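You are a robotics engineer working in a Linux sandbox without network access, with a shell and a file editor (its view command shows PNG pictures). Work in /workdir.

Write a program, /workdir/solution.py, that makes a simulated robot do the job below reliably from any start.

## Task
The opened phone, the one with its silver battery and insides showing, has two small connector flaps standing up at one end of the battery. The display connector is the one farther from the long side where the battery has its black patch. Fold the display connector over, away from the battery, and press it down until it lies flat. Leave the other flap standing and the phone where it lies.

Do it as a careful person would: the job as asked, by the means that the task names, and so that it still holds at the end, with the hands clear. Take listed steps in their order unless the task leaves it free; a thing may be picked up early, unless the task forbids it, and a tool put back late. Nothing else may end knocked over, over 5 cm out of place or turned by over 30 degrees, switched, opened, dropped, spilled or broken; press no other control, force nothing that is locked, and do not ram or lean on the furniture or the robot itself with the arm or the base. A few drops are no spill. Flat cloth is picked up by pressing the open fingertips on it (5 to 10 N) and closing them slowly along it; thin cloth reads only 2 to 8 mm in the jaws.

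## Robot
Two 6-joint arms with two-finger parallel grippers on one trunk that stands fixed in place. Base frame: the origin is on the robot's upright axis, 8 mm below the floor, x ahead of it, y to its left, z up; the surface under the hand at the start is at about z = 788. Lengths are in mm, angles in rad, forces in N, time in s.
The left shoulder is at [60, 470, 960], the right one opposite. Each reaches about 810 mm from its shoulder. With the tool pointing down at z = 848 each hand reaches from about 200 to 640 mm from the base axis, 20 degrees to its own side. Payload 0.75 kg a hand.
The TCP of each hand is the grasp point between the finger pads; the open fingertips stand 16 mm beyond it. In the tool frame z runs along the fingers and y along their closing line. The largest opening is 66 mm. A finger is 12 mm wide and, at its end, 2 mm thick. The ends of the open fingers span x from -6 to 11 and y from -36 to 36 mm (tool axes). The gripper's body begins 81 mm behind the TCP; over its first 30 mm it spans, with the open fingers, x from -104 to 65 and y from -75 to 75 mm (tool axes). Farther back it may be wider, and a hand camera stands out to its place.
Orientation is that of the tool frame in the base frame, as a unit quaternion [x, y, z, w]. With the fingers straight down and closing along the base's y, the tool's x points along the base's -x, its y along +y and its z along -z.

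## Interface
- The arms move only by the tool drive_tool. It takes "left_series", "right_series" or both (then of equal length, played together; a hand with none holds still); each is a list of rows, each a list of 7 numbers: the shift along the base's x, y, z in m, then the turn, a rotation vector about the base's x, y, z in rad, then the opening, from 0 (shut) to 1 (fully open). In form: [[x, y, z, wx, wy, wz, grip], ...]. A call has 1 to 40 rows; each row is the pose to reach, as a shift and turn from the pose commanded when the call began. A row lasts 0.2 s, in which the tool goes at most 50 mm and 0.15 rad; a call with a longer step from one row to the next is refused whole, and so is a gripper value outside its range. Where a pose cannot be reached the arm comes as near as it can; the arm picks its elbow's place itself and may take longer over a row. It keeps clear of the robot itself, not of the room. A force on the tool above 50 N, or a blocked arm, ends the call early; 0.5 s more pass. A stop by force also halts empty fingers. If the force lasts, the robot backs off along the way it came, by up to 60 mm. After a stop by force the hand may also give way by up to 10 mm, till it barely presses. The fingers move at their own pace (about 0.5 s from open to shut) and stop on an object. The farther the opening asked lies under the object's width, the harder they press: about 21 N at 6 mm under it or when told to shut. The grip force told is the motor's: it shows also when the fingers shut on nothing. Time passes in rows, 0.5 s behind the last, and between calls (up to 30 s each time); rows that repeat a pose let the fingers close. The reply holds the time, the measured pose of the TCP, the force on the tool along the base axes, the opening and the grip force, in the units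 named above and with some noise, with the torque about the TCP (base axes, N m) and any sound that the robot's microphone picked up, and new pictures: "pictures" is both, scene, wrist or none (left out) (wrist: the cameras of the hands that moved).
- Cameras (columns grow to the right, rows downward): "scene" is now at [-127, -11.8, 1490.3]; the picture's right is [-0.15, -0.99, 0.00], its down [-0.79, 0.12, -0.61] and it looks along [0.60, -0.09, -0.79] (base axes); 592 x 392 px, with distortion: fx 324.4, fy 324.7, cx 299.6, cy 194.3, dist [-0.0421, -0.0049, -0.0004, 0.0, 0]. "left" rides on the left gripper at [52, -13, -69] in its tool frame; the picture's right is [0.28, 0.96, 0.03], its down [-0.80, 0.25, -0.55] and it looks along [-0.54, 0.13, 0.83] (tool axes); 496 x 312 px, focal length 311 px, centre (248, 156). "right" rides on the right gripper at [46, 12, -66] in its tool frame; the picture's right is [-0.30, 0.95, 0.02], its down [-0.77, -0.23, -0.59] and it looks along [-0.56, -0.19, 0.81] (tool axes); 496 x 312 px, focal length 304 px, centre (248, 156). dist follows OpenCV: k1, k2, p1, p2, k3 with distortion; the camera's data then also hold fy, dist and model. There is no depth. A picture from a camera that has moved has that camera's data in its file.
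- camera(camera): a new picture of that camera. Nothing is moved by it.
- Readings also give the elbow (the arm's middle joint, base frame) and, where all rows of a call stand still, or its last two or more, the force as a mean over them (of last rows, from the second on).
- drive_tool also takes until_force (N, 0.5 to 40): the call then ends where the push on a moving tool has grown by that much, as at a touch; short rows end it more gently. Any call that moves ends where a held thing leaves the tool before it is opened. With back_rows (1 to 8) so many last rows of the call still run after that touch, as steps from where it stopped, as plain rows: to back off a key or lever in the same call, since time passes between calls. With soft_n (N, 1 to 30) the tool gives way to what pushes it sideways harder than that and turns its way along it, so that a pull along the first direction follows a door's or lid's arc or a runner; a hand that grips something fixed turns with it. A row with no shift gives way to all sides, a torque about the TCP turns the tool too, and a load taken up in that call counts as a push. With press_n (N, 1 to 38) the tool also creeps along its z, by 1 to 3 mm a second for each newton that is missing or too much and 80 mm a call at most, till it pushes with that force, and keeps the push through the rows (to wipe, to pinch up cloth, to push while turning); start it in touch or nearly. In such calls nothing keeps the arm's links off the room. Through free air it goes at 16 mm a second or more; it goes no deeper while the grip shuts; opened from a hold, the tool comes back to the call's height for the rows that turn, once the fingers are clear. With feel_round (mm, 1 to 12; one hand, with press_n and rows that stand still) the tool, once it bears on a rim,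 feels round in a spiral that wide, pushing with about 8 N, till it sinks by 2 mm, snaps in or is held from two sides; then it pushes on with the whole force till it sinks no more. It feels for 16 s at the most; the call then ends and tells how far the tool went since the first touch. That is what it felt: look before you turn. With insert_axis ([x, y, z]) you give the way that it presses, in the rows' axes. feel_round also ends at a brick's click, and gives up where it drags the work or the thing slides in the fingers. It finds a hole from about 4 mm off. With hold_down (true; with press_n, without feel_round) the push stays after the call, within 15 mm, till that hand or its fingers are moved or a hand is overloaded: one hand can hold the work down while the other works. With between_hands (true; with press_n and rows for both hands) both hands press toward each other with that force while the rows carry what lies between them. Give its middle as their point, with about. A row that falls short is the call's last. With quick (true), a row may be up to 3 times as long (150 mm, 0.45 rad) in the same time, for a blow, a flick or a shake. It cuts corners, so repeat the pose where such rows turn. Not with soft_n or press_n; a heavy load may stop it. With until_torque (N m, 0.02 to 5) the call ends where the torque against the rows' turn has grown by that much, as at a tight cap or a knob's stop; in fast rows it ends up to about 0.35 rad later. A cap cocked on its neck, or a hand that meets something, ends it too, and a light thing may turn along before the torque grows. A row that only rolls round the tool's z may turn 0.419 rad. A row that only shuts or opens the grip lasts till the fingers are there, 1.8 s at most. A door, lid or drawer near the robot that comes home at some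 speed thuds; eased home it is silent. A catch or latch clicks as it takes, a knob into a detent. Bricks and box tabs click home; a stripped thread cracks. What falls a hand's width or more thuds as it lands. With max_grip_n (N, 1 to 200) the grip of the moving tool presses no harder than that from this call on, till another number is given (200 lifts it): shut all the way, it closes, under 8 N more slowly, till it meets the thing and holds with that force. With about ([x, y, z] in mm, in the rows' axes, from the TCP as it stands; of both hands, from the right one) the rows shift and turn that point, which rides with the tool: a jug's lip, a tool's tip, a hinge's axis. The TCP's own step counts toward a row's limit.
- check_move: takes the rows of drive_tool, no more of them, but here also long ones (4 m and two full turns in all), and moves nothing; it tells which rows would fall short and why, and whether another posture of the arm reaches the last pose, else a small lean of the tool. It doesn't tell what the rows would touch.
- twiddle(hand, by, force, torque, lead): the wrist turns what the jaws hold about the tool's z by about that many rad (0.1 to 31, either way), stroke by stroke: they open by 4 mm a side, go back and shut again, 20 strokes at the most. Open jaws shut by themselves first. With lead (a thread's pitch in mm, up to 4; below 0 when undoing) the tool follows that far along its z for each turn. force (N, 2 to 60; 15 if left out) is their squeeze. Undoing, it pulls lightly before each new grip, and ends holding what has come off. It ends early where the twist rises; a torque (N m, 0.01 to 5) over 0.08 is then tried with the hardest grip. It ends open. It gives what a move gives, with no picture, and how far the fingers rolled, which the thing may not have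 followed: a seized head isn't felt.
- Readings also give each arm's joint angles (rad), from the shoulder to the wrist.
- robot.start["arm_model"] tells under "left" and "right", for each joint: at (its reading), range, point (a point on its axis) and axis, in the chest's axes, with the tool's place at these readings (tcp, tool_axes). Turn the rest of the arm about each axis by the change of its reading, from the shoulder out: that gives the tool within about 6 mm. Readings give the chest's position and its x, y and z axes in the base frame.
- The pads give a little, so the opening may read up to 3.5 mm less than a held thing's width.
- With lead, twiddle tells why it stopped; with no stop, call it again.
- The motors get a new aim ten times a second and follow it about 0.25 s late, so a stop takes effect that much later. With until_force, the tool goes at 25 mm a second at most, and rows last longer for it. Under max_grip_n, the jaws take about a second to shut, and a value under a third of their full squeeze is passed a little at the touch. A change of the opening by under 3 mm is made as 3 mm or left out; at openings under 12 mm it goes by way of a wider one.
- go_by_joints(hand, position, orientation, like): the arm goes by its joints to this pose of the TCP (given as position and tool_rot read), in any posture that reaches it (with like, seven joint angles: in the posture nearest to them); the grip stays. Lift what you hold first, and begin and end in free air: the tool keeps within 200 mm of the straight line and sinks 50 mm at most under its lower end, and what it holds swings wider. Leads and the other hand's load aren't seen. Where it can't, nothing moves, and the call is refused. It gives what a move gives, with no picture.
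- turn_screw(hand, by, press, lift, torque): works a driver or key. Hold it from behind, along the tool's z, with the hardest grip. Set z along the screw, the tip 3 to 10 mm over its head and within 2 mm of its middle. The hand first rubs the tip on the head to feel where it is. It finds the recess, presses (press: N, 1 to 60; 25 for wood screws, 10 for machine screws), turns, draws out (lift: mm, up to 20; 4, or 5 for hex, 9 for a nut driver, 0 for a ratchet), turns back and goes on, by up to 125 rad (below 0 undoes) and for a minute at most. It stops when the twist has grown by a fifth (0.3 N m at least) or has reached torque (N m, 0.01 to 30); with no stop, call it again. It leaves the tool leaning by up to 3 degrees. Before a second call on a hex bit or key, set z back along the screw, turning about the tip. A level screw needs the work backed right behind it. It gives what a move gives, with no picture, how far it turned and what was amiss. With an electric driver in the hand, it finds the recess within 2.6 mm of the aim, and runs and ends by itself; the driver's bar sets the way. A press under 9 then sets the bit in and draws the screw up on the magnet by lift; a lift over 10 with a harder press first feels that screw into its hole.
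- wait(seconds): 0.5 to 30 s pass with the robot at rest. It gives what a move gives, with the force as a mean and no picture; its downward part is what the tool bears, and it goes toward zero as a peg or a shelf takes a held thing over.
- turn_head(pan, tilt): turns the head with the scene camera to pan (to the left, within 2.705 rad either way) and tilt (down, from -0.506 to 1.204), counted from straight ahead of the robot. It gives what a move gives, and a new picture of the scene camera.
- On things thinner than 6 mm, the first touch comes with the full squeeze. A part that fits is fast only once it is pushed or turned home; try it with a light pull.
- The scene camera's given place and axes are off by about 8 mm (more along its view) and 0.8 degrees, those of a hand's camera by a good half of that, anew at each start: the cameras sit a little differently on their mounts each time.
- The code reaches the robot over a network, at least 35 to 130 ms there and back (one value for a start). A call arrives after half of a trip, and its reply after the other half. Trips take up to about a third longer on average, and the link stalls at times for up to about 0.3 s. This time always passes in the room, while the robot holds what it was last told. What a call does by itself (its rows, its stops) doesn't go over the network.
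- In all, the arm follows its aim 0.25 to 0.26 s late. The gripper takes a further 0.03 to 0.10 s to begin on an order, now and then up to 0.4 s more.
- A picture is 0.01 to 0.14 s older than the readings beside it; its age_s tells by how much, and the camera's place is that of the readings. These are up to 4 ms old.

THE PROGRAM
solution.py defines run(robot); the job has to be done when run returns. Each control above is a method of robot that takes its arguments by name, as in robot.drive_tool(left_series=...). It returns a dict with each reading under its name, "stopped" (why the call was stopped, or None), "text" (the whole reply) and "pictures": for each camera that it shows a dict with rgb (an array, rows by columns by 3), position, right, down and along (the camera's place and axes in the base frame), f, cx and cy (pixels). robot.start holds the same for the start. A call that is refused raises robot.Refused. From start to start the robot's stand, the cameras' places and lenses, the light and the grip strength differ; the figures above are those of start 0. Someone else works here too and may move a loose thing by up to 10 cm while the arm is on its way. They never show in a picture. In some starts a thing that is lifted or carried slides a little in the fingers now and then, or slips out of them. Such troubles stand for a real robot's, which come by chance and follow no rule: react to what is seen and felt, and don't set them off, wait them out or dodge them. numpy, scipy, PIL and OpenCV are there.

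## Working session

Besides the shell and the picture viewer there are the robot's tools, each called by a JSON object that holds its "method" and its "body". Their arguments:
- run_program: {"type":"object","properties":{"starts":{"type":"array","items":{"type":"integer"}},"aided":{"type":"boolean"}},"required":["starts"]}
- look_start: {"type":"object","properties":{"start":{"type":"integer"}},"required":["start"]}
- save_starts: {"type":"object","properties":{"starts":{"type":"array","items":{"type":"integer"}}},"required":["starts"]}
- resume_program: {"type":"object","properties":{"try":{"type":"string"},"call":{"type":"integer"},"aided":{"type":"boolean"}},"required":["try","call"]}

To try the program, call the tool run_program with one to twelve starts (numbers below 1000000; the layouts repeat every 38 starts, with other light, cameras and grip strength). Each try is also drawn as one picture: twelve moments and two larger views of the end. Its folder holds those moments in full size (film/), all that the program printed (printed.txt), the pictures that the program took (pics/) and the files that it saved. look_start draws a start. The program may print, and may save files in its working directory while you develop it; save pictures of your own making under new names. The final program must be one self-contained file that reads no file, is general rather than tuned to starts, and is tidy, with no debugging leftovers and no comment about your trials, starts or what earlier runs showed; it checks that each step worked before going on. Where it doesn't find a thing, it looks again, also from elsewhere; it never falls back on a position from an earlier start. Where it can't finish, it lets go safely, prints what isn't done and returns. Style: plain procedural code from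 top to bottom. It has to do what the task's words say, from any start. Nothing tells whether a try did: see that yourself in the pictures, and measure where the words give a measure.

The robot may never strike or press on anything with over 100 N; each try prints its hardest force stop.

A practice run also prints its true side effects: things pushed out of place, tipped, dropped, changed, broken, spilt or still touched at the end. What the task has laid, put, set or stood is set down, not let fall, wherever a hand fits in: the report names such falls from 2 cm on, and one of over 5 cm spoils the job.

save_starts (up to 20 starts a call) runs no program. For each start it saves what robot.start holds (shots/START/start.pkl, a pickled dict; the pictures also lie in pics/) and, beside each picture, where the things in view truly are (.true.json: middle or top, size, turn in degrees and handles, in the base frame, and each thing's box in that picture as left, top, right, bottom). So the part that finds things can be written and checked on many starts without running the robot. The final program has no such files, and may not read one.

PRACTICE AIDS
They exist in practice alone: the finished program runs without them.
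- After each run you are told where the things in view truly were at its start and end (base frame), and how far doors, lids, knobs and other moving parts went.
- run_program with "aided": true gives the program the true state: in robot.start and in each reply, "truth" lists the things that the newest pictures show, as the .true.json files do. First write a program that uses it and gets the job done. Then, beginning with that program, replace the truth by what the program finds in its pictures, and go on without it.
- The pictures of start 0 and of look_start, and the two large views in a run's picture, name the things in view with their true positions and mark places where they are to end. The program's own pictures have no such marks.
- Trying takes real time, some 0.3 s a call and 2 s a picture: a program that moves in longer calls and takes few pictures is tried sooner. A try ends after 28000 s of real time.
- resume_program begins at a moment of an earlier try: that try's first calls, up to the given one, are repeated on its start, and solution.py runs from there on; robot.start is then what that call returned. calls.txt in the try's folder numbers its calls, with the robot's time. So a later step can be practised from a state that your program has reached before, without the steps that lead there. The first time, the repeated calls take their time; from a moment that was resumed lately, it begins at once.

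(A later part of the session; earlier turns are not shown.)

{"method": "run_program", "body": {"starts": [11416,11454,11492,11432,11433,11434,11435,11436,11408,11412,11413,11437]}}

```text
start 11416: the program ran to its end; ended at 48 s after 20 calls; force stops 0; side effects: none; picture: runs/036_start11416/film.png
truly, at the start (base frame, mm): display connector middle [395.0, 7.0, 791.0], turned to 59.5 degrees (shut 0.0, open 100.0); taped camera module middle [394.0, 186.0, 897.0], turned -3.0 degrees; blue sticker middle [347.0, 192.0, 867.0], turned -3.0 degrees; lens sticker strip middle [443.0, 187.0, 861.0], turned -3.0 degrees; green display box middle [500.0, 250.0, 890.0], turned -92.0 degrees; carded battery middle [479.0, 319.0, 942.0], turned -120.0 degrees; green display box middle [500.0, 251.0, 850.0], turned -92.0 degrees; pry card middle [386.0, 89.0, 781.0], turned -13.0 degrees; green display box middle [501.0, 251.0, 810.0], turned -93.0 degrees; screen protector pack middle [506.0, 142.0, 791.0], turned -91.0 degrees; main board middle [405.0, 32.0, 785.0], turned -93.0 degrees; phone volume key middle [367.0, 31.0, 785.0], slid to -0.0 (shut 0.0, open 1.0); display box middle [490.0, 258.0, 784.0], turned -93.0 degrees; wooden-handled pry stick middle [530.0, 96.0, 785.0], turned -5.0 degrees; phone battery middle [399.0, -37.0, 786.0], turned -95.0 degrees; steel tweezers middle [429.0, -183.0, 785.0], turned 14.0 degrees
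truly, at the end (base frame, mm): display connector middle [395.0, 10.0, 786.0], turned to -0.0 degrees (shut 0.0, open 100.0); taped camera module middle [394.0, 186.0, 897.0], turned -3.0 degrees; blue sticker middle [347.0, 192.0, 867.0], turned -3.0 degrees; lens sticker strip middle [443.0, 187.0, 861.0], turned -3.0 degrees; battery connector middle [425.0, 1.0, 792.0], turned to 96.0 degrees (shut 0.0, open 100.0); phone power key middle [365.0, 5.0, 785.0], slid to -0.0 (shut 0.0, open 1.0); phone battery middle [399.0, -37.0, 786.0], turned -95.0 degrees; phone volume key middle [367.0, 31.0, 785.0], slid to -0.0 (shut 0.0, open 1.0); opened phone middle [401.0, -17.0, 783.0], turned -95.0 degrees; main board middle [405.0, 32.0, 785.0], turned -93.0 degrees; pry card middle [386.0, 89.0, 781.0], turned -13.0 degrees; green display box middle [500.0, 250.0, 890.0], turned -92.0 degrees; board cover middle [497.0, -9.0, 783.0], turned -94.0 degrees; carded battery middle [479.0, 319.0, 942.0], turned -120.0 degrees; phone back cover middle [499.0, -55.0, 782.0], turned -94.0 degrees; sim tray middle [497.0, -67.0, 783.0], turned -78.0 degrees
truly, parts that move: display connector turns from 0 (shut) to 100 (open) degrees: 59.5 at the start, -0 to 59.5 on the way, -0 at the end; phone volume key slides from 0 (shut) to 1 (open) mm: -0 at the start, -0 to -0 on the way, -0 at the end; phone power key slides from 0 (shut) to 1 (open) mm: -0 at the start, -0 to -0 on the way, -0 at the end; battery connector turns from 0 (shut) to 100 (open) degrees: 96 at the start, 96 to 96 on the way, 96 at the end; steel tweezers leg turns from 0 (shut) to 5 (open) degrees: -0 at the start, -0 to -0 on the way, -0 at the end
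The display connector is seen at 1 degrees, with a click heard.
Done: the display connector is folded over and pressed flat.

start 11454: the program ran to its end; ended at 44 s after 19 calls; force stops 0; side effects: none; picture: runs/036_start11454/film.png
truly, at the start (base frame, mm): display connector middle [395.0, 7.0, 791.0], turned to 59.5 degrees (shut 0.0, open 100.0); taped camera module middle [394.0, 186.0, 897.0], turned -3.0 degrees; blue sticker middle [347.0, 192.0, 867.0], turned -3.0 degrees; lens sticker strip middle [443.0, 187.0, 861.0], turned -3.0 degrees; green display box middle [500.0, 250.0, 890.0], turned -92.0 degrees; carded battery middle [479.0, 319.0, 942.0], turned -120.0 degrees; green display box middle [500.0, 251.0, 850.0], turned -92.0 degrees; pry card middle [386.0, 89.0, 781.0], turned -13.0 degrees; screen protector pack middle [506.0, 142.0, 791.0], turned -91.0 degrees; green display box middle [501.0, 251.0, 810.0], turned -93.0 degrees; main board middle [405.0, 32.0, 785.0], turned -93.0 degrees; steel tweezers middle [429.0, -183.0, 785.0], turned 14.0 degrees; grey precision screwdriver middle [390.0, -228.0, 789.0], turned -174.0 degrees; steel tweezers leg middle [430.0, -190.0, 785.0], turned to -0.0 degrees (shut 0.0, open 5.0); phone battery middle [399.0, -37.0, 786.0], turned -95.0 degrees; wooden-handled pry stick middle [530.0, 96.0, 785.0], turned -5.0 degrees
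truly, at the end (base frame, mm): display connector middle [395.0, 10.0, 786.0], turned to -0.0 degrees (shut 0.0, open 100.0); taped camera module middle [394.0, 186.0, 897.0], turned -3.0 degrees; blue sticker middle [347.0, 192.0, 867.0], turned -3.0 degrees; lens sticker strip middle [443.0, 187.0, 861.0], turned -3.0 degrees; battery connector middle [425.0, 2.0, 792.0], turned to 96.0 degrees (shut 0.0, open 100.0); phone power key middle [365.0, 5.0, 785.0], slid to -0.0 (shut 0.0, open 1.0); phone battery middle [399.0, -37.0, 786.0], turned -95.0 degrees; opened phone middle [401.0, -16.0, 783.0], turned -95.0 degrees; main board middle [405.0, 32.0, 785.0], turned -93.0 degrees; green display box middle [500.0, 250.0, 890.0], turned -92.0 degrees; pry card middle [386.0, 89.0, 781.0], turned -13.0 degrees; board cover middle [497.0, -9.0, 783.0], turned -94.0 degrees; phone back cover middle [499.0, -55.0, 782.0], turned -94.0 degrees; carded battery middle [479.0, 319.0, 942.0], turned -120.0 degrees; sim tray middle [497.0, -67.0, 783.0], turned -78.0 degrees; green display box middle [500.0, 251.0, 850.0], turned -92.0 degrees
truly, parts that move: display connector turns from 0 (shut) to 100 (open) degrees: 59.5 at the start, -0 to 59.5 on the way, -0 at the end; steel tweezers leg turns from 0 (shut) to 5 (open) degrees: -0 at the start, -0 to -0 on the way, -0 at the end; battery connector turns from 0 (shut) to 100 (open) degrees: 96 at the start, 96 to 96 on the way, 96 at the end; phone power key slides from 0 (shut) to 1 (open) mm: -0 at the start, -0 to -0 on the way, -0 at the end; phone volume key slides from 0 (shut) to 1 (open) mm: -0 at the start, -0 to -0 on the way, -0 at the end
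The display connector is seen at 1 degrees, with a click heard.
Done: the display connector is folded over and pressed flat.

start 11492: the program ran to its end; ended at 42 s after 18 calls; force stops 0; side effects: none; picture: runs/036_start11492/film.png
truly, at the start (base frame, mm): display connector middle [395.0, 7.0, 791.0], turned to 59.5 degrees (shut 0.0, open 100.0); taped camera module middle [394.0, 186.0, 897.0], turned -3.0 degrees; blue sticker middle [347.0, 192.0, 867.0], turned -3.0 degrees; lens sticker strip middle [443.0, 187.0, 861.0], turned -3.0 degrees; grey precision screwdriver middle [390.0, -228.0, 789.0], turned -174.0 degrees; steel tweezers middle [429.0, -183.0, 785.0], turned 14.0 degrees; soldering iron middle [313.0, -355.0, 851.0], turned -176.0 degrees; carded battery middle [479.0, 319.0, 942.0], turned -120.0 degrees; steel tweezers leg middle [430.0, -189.0, 785.0], turned to -0.0 degrees (shut 0.0, open 5.0); grey screwdriver swivel cap middle [444.0, -222.0, 790.0], turned to 0.0 degrees (shut 0.0, open 360.0); pink precision screwdriver middle [415.0, -249.0, 788.0], turned 177.0 degrees; green display box middle [500.0, 250.0, 890.0], turned -92.0 degrees; cleaning toothbrush middle [406.0, -273.0, 789.0], turned -4.0 degrees; metal spudger middle [438.0, -241.0, 782.0], turned -174.0 degrees; rubber band middle [464.0, -212.0, 782.0]; pink screwdriver swivel cap middle [473.0, -252.0, 788.0], turned to 0.1 degrees (shut 0.0, open 360.0)
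truly, at the end (base frame, mm): display connector middle [395.0, 10.0, 786.0], turned to -0.0 degrees (shut 0.0, open 100.0); phone power key middle [365.0, 5.0, 785.0], slid to -0.0 (shut 0.0, open 1.0); phone battery middle [399.0, -37.0, 786.0], turned -95.0 degrees; phone volume key middle [367.0, 31.0, 785.0], slid to -0.0 (shut 0.0, open 1.0); opened phone middle [401.0, -16.0, 783.0], turned -95.0 degrees; main board middle [405.0, 32.0, 785.0], turned -93.0 degrees; taped camera module middle [394.0, 186.0, 897.0], turned -3.0 degrees; blue sticker middle [347.0, 192.0, 867.0], turned -3.0 degrees; pry card middle [386.0, 89.0, 781.0], turned -13.0 degrees; board cover middle [497.0, -9.0, 783.0], turned -94.0 degrees; phone back cover middle [499.0, -55.0, 782.0], turned -94.0 degrees; sim tray middle [497.0, -66.0, 783.0], turned -78.0 degrees; silicone repair mat middle [478.0, -88.0, 780.0], turned -93.0 degrees; lens sticker strip middle [443.0, 187.0, 861.0], turned -3.0 degrees; wooden-handled pry stick middle [530.0, 96.0, 785.0], turned -5.0 degrees; phone middle frame middle [537.0, -90.0, 794.0], turned -94.0 degrees
truly, parts that move: display connector turns from 0 (shut) to 100 (open) degrees: 59.5 at the start, -0 to 59.5 on the way, -0 at the end; steel tweezers leg turns from 0 (shut) to 5 (open) degrees: -0 at the start, -0 to -0 on the way, -0 at the end; grey screwdriver swivel cap turns from 0 (shut) to 360 (open) degrees: 0 at the start, 0 to 0 on the way, 0 at the end; pink screwdriver swivel cap turns from 0 (shut) to 360 (open) degrees: 0.1 at the start, 0.1 to 0.1 on the way, 0.1 at the end; phone power key slides from 0 (shut) to 1 (open) mm: -0 at the start, -0 to -0 on the way, -0 at the end; battery connector turns from 0 (shut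) to 100 (open) degrees: 96 at the start, 96 to 96 on the way, 96 at the end; phone volume key slides from 0 (shut) to 1 (open) mm: -0 at the start, -0 to -0 on the way, -0 at the end
The display connector is seen at 1 degrees, with a click heard.
Done: the display connector is folded over and pressed flat.

start 11432: the program ran to its end; ended at 45 s after 18 calls; force stops 0; side effects: none; picture: runs/036_start11432/film.png
truly, at the start (base frame, mm): taped camera module middle [386.0, 250.0, 892.0], turned 7.0 degrees; blue sticker middle [338.0, 247.0, 862.0], turned 7.0 degrees; lens sticker strip middle [434.0, 258.0, 856.0], turned 7.0 degrees; green display box middle [480.0, 329.0, 887.0], turned -83.0 degrees; pry card middle [394.0, 152.0, 776.0], turned -3.0 degrees; green display box middle [480.0, 330.0, 846.0], turned -83.0 degrees; carded battery middle [470.0, 378.0, 937.0], turned -140.0 degrees; main board middle [422.0, 99.0, 779.0], turned -84.0 degrees; screen protector pack middle [504.0, 224.0, 786.0], turned -82.0 degrees; battery connector middle [446.0, 72.0, 786.0], turned to 96.0 degrees (shut 0.0, open 100.0); green display box middle [480.0, 331.0, 805.0], turned -83.0 degrees; wooden-handled pry stick middle [535.0, 182.0, 780.0], turned 4.0 degrees; display box middle [469.0, 336.0, 778.0], turned -83.0 degrees; opened phone middle [426.0, 50.0, 778.0], turned -85.0 degrees; flux pen middle [550.0, 184.0, 788.0], turned 6.0 degrees; phone battery middle [428.0, 30.0, 780.0], turned -85.0 degrees
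truly, at the end (base frame, mm): display connector middle [416.0, 76.0, 780.0], turned to -0.0 degrees (shut 0.0, open 100.0); taped camera module middle [386.0, 250.0, 892.0], turned 7.0 degrees; blue sticker middle [338.0, 247.0, 862.0], turned 7.0 degrees; lens sticker strip middle [434.0, 258.0, 856.0], turned 7.0 degrees; battery connector middle [447.0, 72.0, 786.0], turned to 96.0 degrees (shut 0.0, open 100.0); phone power key middle [387.0, 66.0, 779.0], slid to -0.0 (shut 0.0, open 1.0); phone battery middle [428.0, 31.0, 780.0], turned -85.0 degrees; opened phone middle [426.0, 51.0, 778.0], turned -85.0 degrees; main board middle [422.0, 100.0, 779.0], turned -84.0 degrees; pry card middle [394.0, 152.0, 776.0], turned -3.0 degrees; board cover middle [520.0, 74.0, 778.0], turned -84.0 degrees; green display box middle [480.0, 329.0, 887.0], turned -83.0 degrees; phone back cover middle [529.0, 28.0, 777.0], turned -85.0 degrees; sim tray middle [528.0, 17.0, 778.0], turned -68.0 degrees; silicone repair mat middle [514.0, -7.0, 775.0], turned -83.0 degrees; green display box middle [480.0, 330.0, 846.0], turned -83.0 degrees
truly, parts that move: battery connector turns from 0 (shut) to 100 (open) degrees: 96 at the start, 96 to 96 on the way, 96 at the end; display connector turns from 0 (shut) to 100 (open) degrees: 70.7 at the start, -0 to 70.7 on the way, -0 at the end; phone power key slides from 0 (shut) to 1 (open) mm: -0 at the start, -0 to -0 on the way, -0 at the end; phone volume key slides from 0 (shut) to 1 (open) mm: -0 at the start, -0 to -0 on the way, -0 at the end; steel tweezers leg turns from 0 (shut) to 5 (open) degrees: -0 at the start, -0 to -0 on the way, -0 at the end
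The display connector is seen at 1 degrees, with a click heard.
Done: the display connector is folded over and pressed flat.

start 11433: the program ran to its end; ended at 45 s after 19 calls; force stops 0; side effects: none; picture: runs/036_start11433/film.png
truly, at the start (base frame, mm): display connector middle [411.0, -11.0, 802.0], turned to 84.2 degrees (shut 0.0, open 100.0); taped camera module middle [404.0, 170.0, 907.0], turned -1.0 degrees; blue sticker middle [356.0, 174.0, 877.0], turned -1.0 degrees; lens sticker strip middle [452.0, 172.0, 871.0], turned -1.0 degrees; green display box middle [507.0, 237.0, 905.0], turned -90.0 degrees; carded battery middle [509.0, 300.0, 952.0], turned -125.0 degrees; green display box middle [507.0, 237.0, 863.0], turned -90.0 degrees; steel tweezers middle [451.0, -198.0, 795.0], turned 16.0 degrees; steel tweezers leg middle [452.0, -205.0, 795.0], turned to -0.0 degrees (shut 0.0, open 5.0); phone battery middle [417.0, -53.0, 796.0], turned -93.0 degrees; grey precision screwdriver middle [414.0, -245.0, 799.0], turned -172.0 degrees; opened phone middle [418.0, -33.0, 794.0], turned -93.0 degrees; grey screwdriver swivel cap middle [467.0, -237.0, 800.0], turned to 0.0 degrees (shut 0.0, open 360.0); pry card middle [399.0, 72.0, 791.0], turned -11.0 degrees; green display box middle [507.0, 238.0, 821.0], turned -91.0 degrees; silicone repair mat middle [497.0, -101.0, 790.0], turned -91.0 degrees
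truly, at the end (base frame, mm): display connector middle [411.0, -6.0, 796.0], turned to -0.0 degrees (shut 0.0, open 100.0); taped camera module middle [404.0, 170.0, 907.0], turned -1.0 degrees; blue sticker middle [356.0, 174.0, 877.0], turned -1.0 degrees; lens sticker strip middle [452.0, 172.0, 871.0], turned -1.0 degrees; battery connector middle [441.0, -14.0, 802.0], turned to 96.0 degrees (shut 0.0, open 100.0); phone power key middle [381.0, -12.0, 795.0], slid to -0.0 (shut 0.0, open 1.0); phone volume key middle [382.0, 14.0, 795.0], slid to -0.0 (shut 0.0, open 1.0); phone battery middle [417.0, -53.0, 796.0], turned -93.0 degrees; opened phone middle [418.0, -33.0, 794.0], turned -93.0 degrees; main board middle [420.0, 17.0, 795.0], turned -91.0 degrees; green display box middle [507.0, 237.0, 905.0], turned -90.0 degrees; pry card middle [399.0, 72.0, 791.0], turned -11.0 degrees; board cover middle [513.0, -22.0, 793.0], turned -92.0 degrees; carded battery middle [509.0, 300.0, 952.0], turned -125.0 degrees; green display box middle [507.0, 237.0, 863.0], turned -90.0 degrees; phone back cover middle [517.0, -68.0, 792.0], turned -92.0 degrees
truly, parts that move: display connector turns from 0 (shut) to 100 (open) degrees: 84.2 at the start, -0 to 84.2 on the way, -0 at the end; steel tweezers leg turns from 0 (shut) to 5 (open) degrees: -0 at the start, -0 to -0 on the way, -0 at the end; grey screwdriver swivel cap turns from 0 (shut) to 360 (open) degrees: 0 at the start, 0 to 0 on the way, 0 at the end; phone power key slides from 0 (shut) to 1 (open) mm: -0 at the start, -0 to -0 on the way, -0 at the end; battery connector turns from 0 (shut) to 100 (open) degrees: 96 at the start, 96 to 96 on the way, 96 at the end; phone volume key slides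 from 0 (shut) to 1 (open) mm: -0 at the start, -0 to -0 on the way, -0 at the end
The display connector is seen at 0 degrees, with a click heard.
Done: the display connector is folded over and pressed flat.

start 11434: the program ran to its end; ended at 48 s after 20 calls; force stops 0; side effects: none; picture: runs/036_start11434/film.png
truly, at the start (base frame, mm): taped camera module middle [456.0, 182.0, 904.0], turned 0.0 degrees; blue sticker middle [408.0, 186.0, 873.0], turned 0.0 degrees; carded battery middle [541.0, 310.0, 949.0], turned -40.0 degrees; green display box middle [559.0, 251.0, 894.0], turned -90.0 degrees; green display box middle [559.0, 251.0, 855.0], turned -90.0 degrees; pry card middle [452.0, 85.0, 787.0], turned -10.0 degrees; phone battery middle [471.0, -40.0, 792.0], turned -92.0 degrees; green display box middle [559.0, 252.0, 816.0], turned -90.0 degrees; opened phone middle [472.0, -20.0, 790.0], turned -92.0 degrees; phone volume key middle [436.0, 26.0, 791.0], slid to -0.0 (shut 0.0, open 1.0); steel tweezers middle [507.0, -185.0, 791.0], turned 16.0 degrees; display box middle [548.0, 258.0, 790.0], turned -90.0 degrees; grey precision screwdriver middle [470.0, -232.0, 795.0], turned -171.0 degrees; battery connector middle [494.0, -1.0, 798.0], turned to 96.0 degrees (shut 0.0, open 100.0); steel tweezers leg middle [508.0, -192.0, 791.0], turned to -0.0 degrees (shut 0.0, open 5.0); main board middle [474.0, 29.0, 791.0], turned -90.0 degrees
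truly, at the end (base frame, mm): display connector middle [465.0, 7.0, 792.0], turned to -0.0 degrees (shut 0.0, open 100.0); taped camera module middle [456.0, 182.0, 904.0], turned 0.0 degrees; blue sticker middle [408.0, 186.0, 873.0], turned 0.0 degrees; battery connector middle [495.0, -1.0, 798.0], turned to 96.0 degrees (shut 0.0, open 100.0); phone volume key middle [436.0, 27.0, 791.0], slid to -0.0 (shut 0.0, open 1.0); phone battery middle [471.0, -40.0, 792.0], turned -92.0 degrees; main board middle [474.0, 29.0, 791.0], turned -90.0 degrees; opened phone middle [472.0, -20.0, 790.0], turned -92.0 degrees; pry card middle [452.0, 85.0, 787.0], turned -10.0 degrees; lens sticker strip middle [504.0, 185.0, 868.0], turned 0.0 degrees; board cover middle [567.0, -8.0, 790.0], turned -91.0 degrees; phone back cover middle [571.0, -54.0, 789.0], turned -92.0 degrees; sim tray middle [569.0, -66.0, 790.0], turned -75.0 degrees; silicone repair mat middle [552.0, -88.0, 787.0], turned -90.0 degrees; carded battery middle [541.0, 310.0, 949.0], turned -40.0 degrees; green display box middle [559.0, 251.0, 894.0], turned -90.0 degrees
truly, parts that move: phone volume key slides from 0 (shut) to 1 (open) mm: -0 at the start, -0 to -0 on the way, -0 at the end; battery connector turns from 0 (shut) to 100 (open) degrees: 96 at the start, 96 to 96 on the way, 96 at the end; steel tweezers leg turns from 0 (shut) to 5 (open) degrees: -0 at the start, -0 to -0 on the way, -0 at the end; display connector turns from 0 (shut) to 100 (open) degrees: 83.8 at the start, -0 to 83.8 on the way, -0 at the end; phone power key slides from 0 (shut) to 1 (open) mm: -0 at the start, -0 to -0 on the way, -0 at the end
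The display connector is seen at 0 degrees, with a click heard.
Done: the display connector is folded over and pressed flat.

start 11435: the program ran to its end; ended at 44 s after 19 calls; force stops 0; side effects: none; picture: runs/036_start11435/film.png
truly, at the start (base frame, mm): display connector middle [444.0, 23.0, 800.0], turned to 80.3 degrees (shut 0.0, open 100.0); taped camera module middle [416.0, 202.0, 905.0], turned 6.0 degrees; blue sticker middle [368.0, 200.0, 875.0], turned 6.0 degrees; lens sticker strip middle [464.0, 210.0, 869.0], turned 6.0 degrees; green display box middle [512.0, 280.0, 903.0], turned -83.0 degrees; pry card middle [423.0, 104.0, 789.0], turned -4.0 degrees; soldering iron middle [418.0, -346.0, 859.0], turned -167.0 degrees; carded battery middle [502.0, 339.0, 950.0], turned -87.0 degrees; phone volume key middle [413.0, 44.0, 793.0], slid to -0.0 (shut 0.0, open 1.0); grey precision screwdriver middle [475.0, -209.0, 797.0], turned -165.0 degrees; steel tweezers middle [507.0, -159.0, 793.0], turned 22.0 degrees; green display box middle [511.0, 281.0, 861.0], turned -84.0 degrees; phone battery middle [455.0, -18.0, 794.0], turned -86.0 degrees; phone power key middle [415.0, 18.0, 793.0], slid to -0.0 (shut 0.0, open 1.0); main board middle [450.0, 51.0, 793.0], turned -84.0 degrees; steel tweezers leg middle [508.0, -165.0, 793.0], turned to -0.0 degrees (shut 0.0, open 5.0)
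truly, at the end (base frame, mm): display connector middle [444.0, 27.0, 794.0], turned to -0.0 degrees (shut 0.0, open 100.0); battery connector middle [474.0, 23.0, 800.0], turned to 96.0 degrees (shut 0.0, open 100.0); phone power key middle [415.0, 18.0, 793.0], slid to -0.0 (shut 0.0, open 1.0); phone battery middle [455.0, -18.0, 794.0], turned -86.0 degrees; opened phone middle [454.0, 2.0, 791.0], turned -86.0 degrees; phone volume key middle [413.0, 44.0, 793.0], slid to -0.0 (shut 0.0, open 1.0); main board middle [450.0, 51.0, 793.0], turned -84.0 degrees; pry card middle [423.0, 104.0, 789.0], turned -4.0 degrees; taped camera module middle [416.0, 202.0, 905.0], turned 6.0 degrees; blue sticker middle [368.0, 200.0, 875.0], turned 6.0 degrees; board cover middle [547.0, 24.0, 791.0], turned -85.0 degrees; phone back cover middle [556.0, -21.0, 790.0], turned -86.0 degrees; sim tray middle [556.0, -33.0, 791.0], turned -69.0 degrees; silicone repair mat middle [541.0, -57.0, 788.0], turned -84.0 degrees; lens sticker strip middle [464.0, 210.0, 869.0], turned 6.0 degrees; wooden-handled pry stick middle [564.0, 132.0, 793.0], turned 4.0 degrees
truly, parts that move: display connector turns from 0 (shut) to 100 (open) degrees: 80.3 at the start, -0 to 80.3 on the way, -0 at the end; phone volume key slides from 0 (shut) to 1 (open) mm: -0 at the start, -0 to -0 on the way, -0 at the end; phone power key slides from 0 (shut) to 1 (open) mm: -0 at the start, -0 to -0 on the way, -0 at the end; steel tweezers leg turns from 0 (shut) to 5 (open) degrees: -0 at the start, -0 to -0 on the way, -0 at the end; battery connector turns from 0 (shut) to 100 (open) degrees: 96 at the start, 96 to 96 on the way, 96 at the end
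The display connector is seen at 1 degrees, with a click heard.
Done: the display connector is folded over and pressed flat.

start 11436: the program ran to its end; ended at 44 s after 19 calls; force stops 0; side effects: none; picture: runs/036_start11436/film.png
truly, at the start (base frame, mm): display connector middle [402.0, 27.0, 787.0], turned to 99.7 degrees (shut 0.0, open 100.0); taped camera module middle [374.0, 208.0, 893.0], turned 6.0 degrees; blue sticker middle [326.0, 206.0, 862.0], turned 6.0 degrees; lens sticker strip middle [421.0, 216.0, 856.0], turned 6.0 degrees; green display box middle [469.0, 286.0, 883.0], turned -83.0 degrees; carded battery middle [453.0, 361.0, 938.0], turned -97.0 degrees; green display box middle [469.0, 287.0, 844.0], turned -84.0 degrees; green display box middle [469.0, 288.0, 805.0], turned -84.0 degrees; pry card middle [380.0, 110.0, 776.0], turned -4.0 degrees; screen protector pack middle [491.0, 180.0, 786.0], turned -83.0 degrees; display box middle [457.0, 293.0, 779.0], turned -84.0 degrees; main board middle [408.0, 57.0, 780.0], turned -84.0 degrees; wooden-handled pry stick middle [521.0, 139.0, 780.0], turned 4.0 degrees; flux pen middle [535.0, 140.0, 788.0], turned 5.0 degrees; battery connector middle [432.0, 29.0, 787.0], turned to 96.0 degrees (shut 0.0, open 100.0); soldering iron middle [375.0, -340.0, 847.0], turned -167.0 degrees
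truly, at the end (base frame, mm): display connector middle [401.0, 34.0, 781.0], turned to -0.0 degrees (shut 0.0, open 100.0); taped camera module middle [374.0, 208.0, 893.0], turned 6.0 degrees; blue sticker middle [326.0, 206.0, 862.0], turned 6.0 degrees; lens sticker strip middle [421.0, 216.0, 856.0], turned 6.0 degrees; battery connector middle [432.0, 29.0, 787.0], turned to 96.0 degrees (shut 0.0, open 100.0); phone battery middle [412.0, -12.0, 781.0], turned -86.0 degrees; opened phone middle [411.0, 8.0, 779.0], turned -86.0 degrees; main board middle [408.0, 57.0, 780.0], turned -84.0 degrees; green display box middle [469.0, 286.0, 883.0], turned -83.0 degrees; pry card middle [380.0, 110.0, 776.0], turned -4.0 degrees; board cover middle [505.0, 30.0, 779.0], turned -85.0 degrees; carded battery middle [453.0, 361.0, 938.0], turned -97.0 degrees; green display box middle [469.0, 287.0, 844.0], turned -84.0 degrees; phone back cover middle [514.0, -15.0, 778.0], turned -86.0 degrees; sim tray middle [513.0, -27.0, 779.0], turned -69.0 degrees; silicone repair mat middle [498.0, -51.0, 776.0], turned -84.0 degrees
truly, parts that move: display connector turns from 0 (shut) to 100 (open) degrees: 99.7 at the start, -0 to 99.7 on the way, -0 at the end; battery connector turns from 0 (shut) to 100 (open) degrees: 96 at the start, 96 to 96 on the way, 96 at the end; steel tweezers leg turns from 0 (shut) to 5 (open) degrees: -0 at the start, -0 to -0 on the way, -0 at the end; phone power key slides from 0 (shut) to 1 (open) mm: -0 at the start, -0 to -0 on the way, -0 at the end
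The display connector is seen at 1 degrees, with a click heard.
Done: the display connector is folded over and pressed flat.

start 11408: the program ran to its end; ended at 46 s after 19 calls; force stops 0; side effects: none; picture: runs/036_start11408/film.png
truly, at the start (base frame, mm): display connector middle [394.0, -13.0, 795.0], turned to 69.8 degrees (shut 0.0, open 100.0); taped camera module middle [390.0, 167.0, 901.0], turned -2.0 degrees; blue sticker middle [342.0, 172.0, 870.0], turned -2.0 degrees; lens sticker strip middle [438.0, 169.0, 865.0], turned -2.0 degrees; pry card middle [384.0, 70.0, 784.0], turned -11.0 degrees; green display box middle [494.0, 233.0, 891.0], turned -91.0 degrees; main board middle [404.0, 13.0, 788.0], turned -92.0 degrees; phone power key middle [364.0, -15.0, 788.0], slid to -0.0 (shut 0.0, open 1.0); battery connector middle [424.0, -17.0, 795.0], turned to 96.0 degrees (shut 0.0, open 100.0); green display box middle [494.0, 234.0, 852.0], turned -91.0 degrees; carded battery middle [483.0, 309.0, 946.0], turned -75.0 degrees; steel tweezers middle [432.0, -202.0, 788.0], turned 15.0 degrees; screen protector pack middle [502.0, 125.0, 795.0], turned -90.0 degrees; opened phone middle [401.0, -36.0, 787.0], turned -94.0 degrees; grey precision screwdriver middle [394.0, -248.0, 792.0], turned -172.0 degrees; phone battery middle [400.0, -56.0, 789.0], turned -94.0 degrees
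truly, at the end (base frame, mm): display connector middle [394.0, -9.0, 789.0], turned to -0.0 degrees (shut 0.0, open 100.0); taped camera module middle [390.0, 167.0, 901.0], turned -2.0 degrees; battery connector middle [424.0, -17.0, 795.0], turned to 96.0 degrees (shut 0.0, open 100.0); phone power key middle [364.0, -15.0, 788.0], slid to -0.0 (shut 0.0, open 1.0); blue sticker middle [342.0, 172.0, 870.0], turned -2.0 degrees; phone battery middle [400.0, -56.0, 789.0], turned -94.0 degrees; opened phone middle [401.0, -36.0, 787.0], turned -94.0 degrees; phone volume key middle [366.0, 12.0, 788.0], slid to -0.0 (shut 0.0, open 1.0); main board middle [404.0, 13.0, 788.0], turned -92.0 degrees; pry card middle [384.0, 70.0, 784.0], turned -11.0 degrees; lens sticker strip middle [438.0, 169.0, 865.0], turned -2.0 degrees; board cover middle [497.0, -26.0, 787.0], turned -93.0 degrees; phone back cover middle [500.0, -72.0, 786.0], turned -93.0 degrees; sim tray middle [497.0, -83.0, 787.0], turned -77.0 degrees; silicone repair mat middle [480.0, -105.0, 784.0], turned -92.0 degrees; wooden-handled pry stick middle [527.0, 80.0, 788.0], turned -4.0 degrees
truly, parts that move: display connector turns from 0 (shut) to 100 (open) degrees: 69.8 at the start, -0 to 69.8 on the way, -0 at the end; phone power key slides from 0 (shut) to 1 (open) mm: -0 at the start, -0 to -0 on the way, -0 at the end; battery connector turns from 0 (shut) to 100 (open) degrees: 96 at the start, 96 to 96 on the way, 96 at the end; phone volume key slides from 0 (shut) to 1 (open) mm: -0 at the start, -0 to -0 on the way, -0 at the end; steel tweezers leg turns from 0 (shut) to 5 (open) degrees: -0 at the start, -0 to -0 on the way, -0 at the end
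The display connector is seen at 1 degrees, with a click heard.
Done: the display connector is folded over and pressed flat.

start 11412: the program ran to its end; ended at 46 s after 20 calls; force stops 0; side effects: none; picture: runs/036_start11412/film.png
truly, at the start (base frame, mm): display connector middle [393.0, -9.0, 796.0], turned to 52.1 degrees (shut 0.0, open 100.0); taped camera module middle [404.0, 169.0, 903.0], turned -6.0 degrees; blue sticker middle [356.0, 178.0, 872.0], turned -6.0 degrees; lens sticker strip middle [452.0, 167.0, 866.0], turned -6.0 degrees; phone battery middle [394.0, -54.0, 791.0], turned -98.0 degrees; carded battery middle [498.0, 282.0, 948.0], turned -61.0 degrees; steel tweezers middle [415.0, -202.0, 790.0], turned 10.0 degrees; opened phone middle [397.0, -34.0, 789.0], turned -98.0 degrees; green display box middle [514.0, 226.0, 896.0], turned -96.0 degrees; phone power key middle [363.0, -10.0, 790.0], slid to -0.0 (shut 0.0, open 1.0); pry card middle [389.0, 73.0, 786.0], turned -16.0 degrees; steel tweezers leg middle [415.0, -208.0, 790.0], turned to -0.0 degrees (shut 0.0, open 5.0); battery connector middle [422.0, -17.0, 797.0], turned to 96.0 degrees (shut 0.0, open 100.0); grey precision screwdriver middle [373.0, -244.0, 794.0], turned -177.0 degrees; phone volume key middle [366.0, 16.0, 790.0], slid to -0.0 (shut 0.0, open 1.0); grey screwdriver swivel cap middle [427.0, -242.0, 795.0], turned to 0.0 degrees (shut 0.0, open 360.0)
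truly, at the end (base frame, mm): display connector middle [393.0, -7.0, 791.0], turned to -0.0 degrees (shut 0.0, open 100.0); phone power key middle [362.0, -10.0, 790.0], slid to -0.0 (shut 0.0, open 1.0); phone battery middle [394.0, -54.0, 791.0], turned -98.0 degrees; opened phone middle [397.0, -34.0, 789.0], turned -98.0 degrees; phone volume key middle [366.0, 16.0, 790.0], slid to -0.0 (shut 0.0, open 1.0); main board middle [404.0, 15.0, 790.0], turned -97.0 degrees; taped camera module middle [404.0, 169.0, 903.0], turned -6.0 degrees; blue sticker middle [356.0, 178.0, 872.0], turned -6.0 degrees; pry card middle [389.0, 73.0, 786.0], turned -16.0 degrees; board cover middle [494.0, -32.0, 789.0], turned -97.0 degrees; phone back cover middle [493.0, -78.0, 788.0], turned -98.0 degrees; sim tray middle [490.0, -90.0, 789.0], turned -81.0 degrees; silicone repair mat middle [470.0, -110.0, 786.0], turned -96.0 degrees; lens sticker strip middle [452.0, 167.0, 866.0], turned -6.0 degrees; wooden-handled pry stick middle [533.0, 70.0, 790.0], turned -9.0 degrees; phone middle frame middle [528.0, -116.0, 800.0], turned -98.0 degrees
truly, parts that move: display connector turns from 0 (shut) to 100 (open) degrees: 52.1 at the start, -0 to 52.1 on the way, -0 at the end; phone power key slides from 0 (shut) to 1 (open) mm: -0 at the start, -0 to -0 on the way, -0 at the end; steel tweezers leg turns from 0 (shut) to 5 (open) degrees: -0 at the start, -0 to -0 on the way, -0 at the end; battery connector turns from 0 (shut) to 100 (open) degrees: 96 at the start, 96 to 96 on the way, 96 at the end; phone volume key slides from 0 (shut) to 1 (open) mm: -0 at the start, -0 to -0 on the way, -0 at the end; grey screwdriver swivel cap turns from 0 (shut) to 360 (open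) degrees: 0 at the start, 0 to 0 on the way, 0 at the end
The display connector is seen at 1 degrees, with a click heard.
Done: the display connector is folded over and pressed flat.

start 11413: the program ran to its end; ended at 45 s after 19 calls; force stops 0; side effects: none; picture: runs/036_start11413/film.png
truly, at the start (base frame, mm): display connector middle [410.0, 4.0, 794.0], turned to 99.8 degrees (shut 0.0, open 100.0); taped camera module middle [418.0, 187.0, 900.0], turned -5.0 degrees; blue sticker middle [370.0, 195.0, 869.0], turned -5.0 degrees; lens sticker strip middle [466.0, 186.0, 863.0], turned -5.0 degrees; steel tweezers middle [435.0, -184.0, 787.0], turned 11.0 degrees; grey precision screwdriver middle [394.0, -227.0, 791.0], turned -176.0 degrees; steel tweezers leg middle [436.0, -190.0, 787.0], turned to -0.0 degrees (shut 0.0, open 5.0); grey screwdriver swivel cap middle [448.0, -224.0, 792.0], turned to 0.0 degrees (shut 0.0, open 360.0); carded battery middle [525.0, 301.0, 945.0], turned -50.0 degrees; pink precision screwdriver middle [418.0, -249.0, 790.0], turned 174.0 degrees; green display box middle [526.0, 245.0, 889.0], turned -95.0 degrees; metal spudger middle [441.0, -242.0, 784.0], turned -177.0 degrees; rubber band middle [468.0, -215.0, 784.0]; cleaning toothbrush middle [407.0, -273.0, 792.0], turned -7.0 degrees; pink screwdriver swivel cap middle [475.0, -254.0, 790.0], turned to 0.1 degrees (shut 0.0, open 360.0); phone battery middle [412.0, -36.0, 788.0], turned -97.0 degrees
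truly, at the end (base frame, mm): display connector middle [410.0, 11.0, 788.0], turned to -0.0 degrees (shut 0.0, open 100.0); taped camera module middle [418.0, 187.0, 900.0], turned -5.0 degrees; battery connector middle [439.0, 1.0, 794.0], turned to 96.0 degrees (shut 0.0, open 100.0); blue sticker middle [370.0, 195.0, 869.0], turned -5.0 degrees; phone power key middle [380.0, 7.0, 787.0], slid to -0.0 (shut 0.0, open 1.0); phone battery middle [412.0, -36.0, 788.0], turned -97.0 degrees; opened phone middle [415.0, -16.0, 786.0], turned -97.0 degrees; phone volume key middle [383.0, 33.0, 787.0], slid to -0.0 (shut 0.0, open 1.0); main board middle [421.0, 32.0, 787.0], turned -96.0 degrees; pry card middle [405.0, 90.0, 783.0], turned -15.0 degrees; lens sticker strip middle [466.0, 186.0, 863.0], turned -5.0 degrees; board cover middle [511.0, -13.0, 786.0], turned -96.0 degrees; phone back cover middle [511.0, -59.0, 785.0], turned -97.0 degrees; sim tray middle [508.0, -71.0, 786.0], turned -80.0 degrees; silicone repair mat middle [489.0, -91.0, 783.0], turned -95.0 degrees; carded battery middle [525.0, 301.0, 945.0], turned -50.0 degrees
truly, parts that move: display connector turns from 0 (shut) to 100 (open) degrees: 99.8 at the start, -0 to 99.8 on the way, -0 at the end; steel tweezers leg turns from 0 (shut) to 5 (open) degrees: -0 at the start, -0 to -0 on the way, -0 at the end; grey screwdriver swivel cap turns from 0 (shut) to 360 (open) degrees: 0 at the start, 0 to 0 on the way, 0 at the end; pink screwdriver swivel cap turns from 0 (shut) to 360 (open) degrees: 0.1 at the start, 0.1 to 0.1 on the way, 0.1 at the end; phone power key slides from 0 (shut) to 1 (open) mm: -0 at the start, -0 to -0 on the way, -0 at the end; battery connector turns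 from 0 (shut) to 100 (open) degrees: 96 at the start, 96 to 96 on the way, 96 at the end; phone volume key slides from 0 (shut) to 1 (open) mm: -0 at the start, -0 to -0 on the way, -0 at the end
The display connector is seen at 2 degrees, with a click heard.
Done: the display connector is folded over and pressed flat.

start 11437: the program ran to its end; ended at 45 s after 19 calls; force stops 0; side effects: none; picture: runs/036_start11437/film.png
truly, at the start (base frame, mm): blue sticker middle [360.0, 134.0, 875.0], turned -4.0 degrees; taped camera module middle [408.0, 127.0, 905.0], turned -4.0 degrees; grey precision screwdriver middle [393.0, -288.0, 797.0], turned -175.0 degrees; steel tweezers middle [433.0, -244.0, 793.0], turned 12.0 degrees; steel tweezers leg middle [434.0, -249.0, 793.0], turned to -0.0 degrees (shut 0.0, open 5.0); grey screwdriver swivel cap middle [447.0, -283.0, 798.0], turned to 0.0 degrees (shut 0.0, open 360.0); pink precision screwdriver middle [417.0, -309.0, 796.0], turned 176.0 degrees; lens sticker strip middle [456.0, 127.0, 869.0], turned -4.0 degrees; metal spudger middle [441.0, -302.0, 790.0], turned -175.0 degrees; rubber band middle [467.0, -274.0, 790.0]; cleaning toothbrush middle [407.0, -333.0, 797.0], turned -5.0 degrees; soldering iron middle [313.0, -412.0, 859.0], turned -177.0 degrees; pink screwdriver swivel cap middle [475.0, -313.0, 796.0], turned to 0.1 degrees (shut 0.0, open 360.0); flat black brush middle [425.0, -372.0, 799.0], turned 17.0 degrees; phone battery middle [407.0, -96.0, 794.0], turned -96.0 degrees; silicone repair mat middle [485.0, -149.0, 788.0], turned -94.0 degrees
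truly, at the end (base frame, mm): display connector middle [404.0, -49.0, 794.0], turned to -0.0 degrees (shut 0.0, open 100.0); phone power key middle [374.0, -54.0, 793.0], slid to -0.0 (shut 0.0, open 1.0); phone battery middle [407.0, -96.0, 794.0], turned -96.0 degrees; opened phone middle [410.0, -76.0, 791.0], turned -96.0 degrees; phone volume key middle [377.0, -27.0, 793.0], slid to -0.0 (shut 0.0, open 1.0); main board middle [415.0, -27.0, 793.0], turned -94.0 degrees; pry card middle [397.0, 30.0, 789.0], turned -14.0 degrees; board cover middle [506.0, -71.0, 791.0], turned -95.0 degrees; taped camera module middle [408.0, 127.0, 905.0], turned -4.0 degrees; phone back cover middle [506.0, -117.0, 790.0], turned -96.0 degrees; sim tray middle [504.0, -128.0, 791.0], turned -79.0 degrees; silicone repair mat middle [485.0, -149.0, 788.0], turned -94.0 degrees; blue sticker middle [360.0, 134.0, 875.0], turned -4.0 degrees; lens sticker strip middle [456.0, 127.0, 869.0], turned -4.0 degrees; wooden-handled pry stick middle [541.0, 33.0, 793.0], turned -7.0 degrees; phone middle frame middle [544.0, -153.0, 802.0], turned -96.0 degrees
truly, parts that move: steel tweezers leg turns from 0 (shut) to 5 (open) degrees: -0 at the start, -0 to -0 on the way, -0 at the end; grey screwdriver swivel cap turns from 0 (shut) to 360 (open) degrees: 0 at the start, 0 to 0 on the way, 0 at the end; pink screwdriver swivel cap turns from 0 (shut) to 360 (open) degrees: 0.1 at the start, 0.1 to 0.1 on the way, 0.1 at the end; display connector turns from 0 (shut) to 100 (open) degrees: 93.6 at the start, -0 to 93.6 on the way, -0 at the end; battery connector turns from 0 (shut) to 100 (open) degrees: 96 at the start, 96 to 96 on the way, 96 at the end; phone power key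 slides from 0 (shut) to 1 (open) mm: -0 at the start, -0 to -0 on the way, -0 at the end; phone volume key slides from 0 (shut) to 1 (open) mm: -0 at the start, -0 to -0 on the way, -0 at the end
The display connector is seen at 0 degrees, with a click heard.
Done: the display connector is folded over and pressed flat.
```

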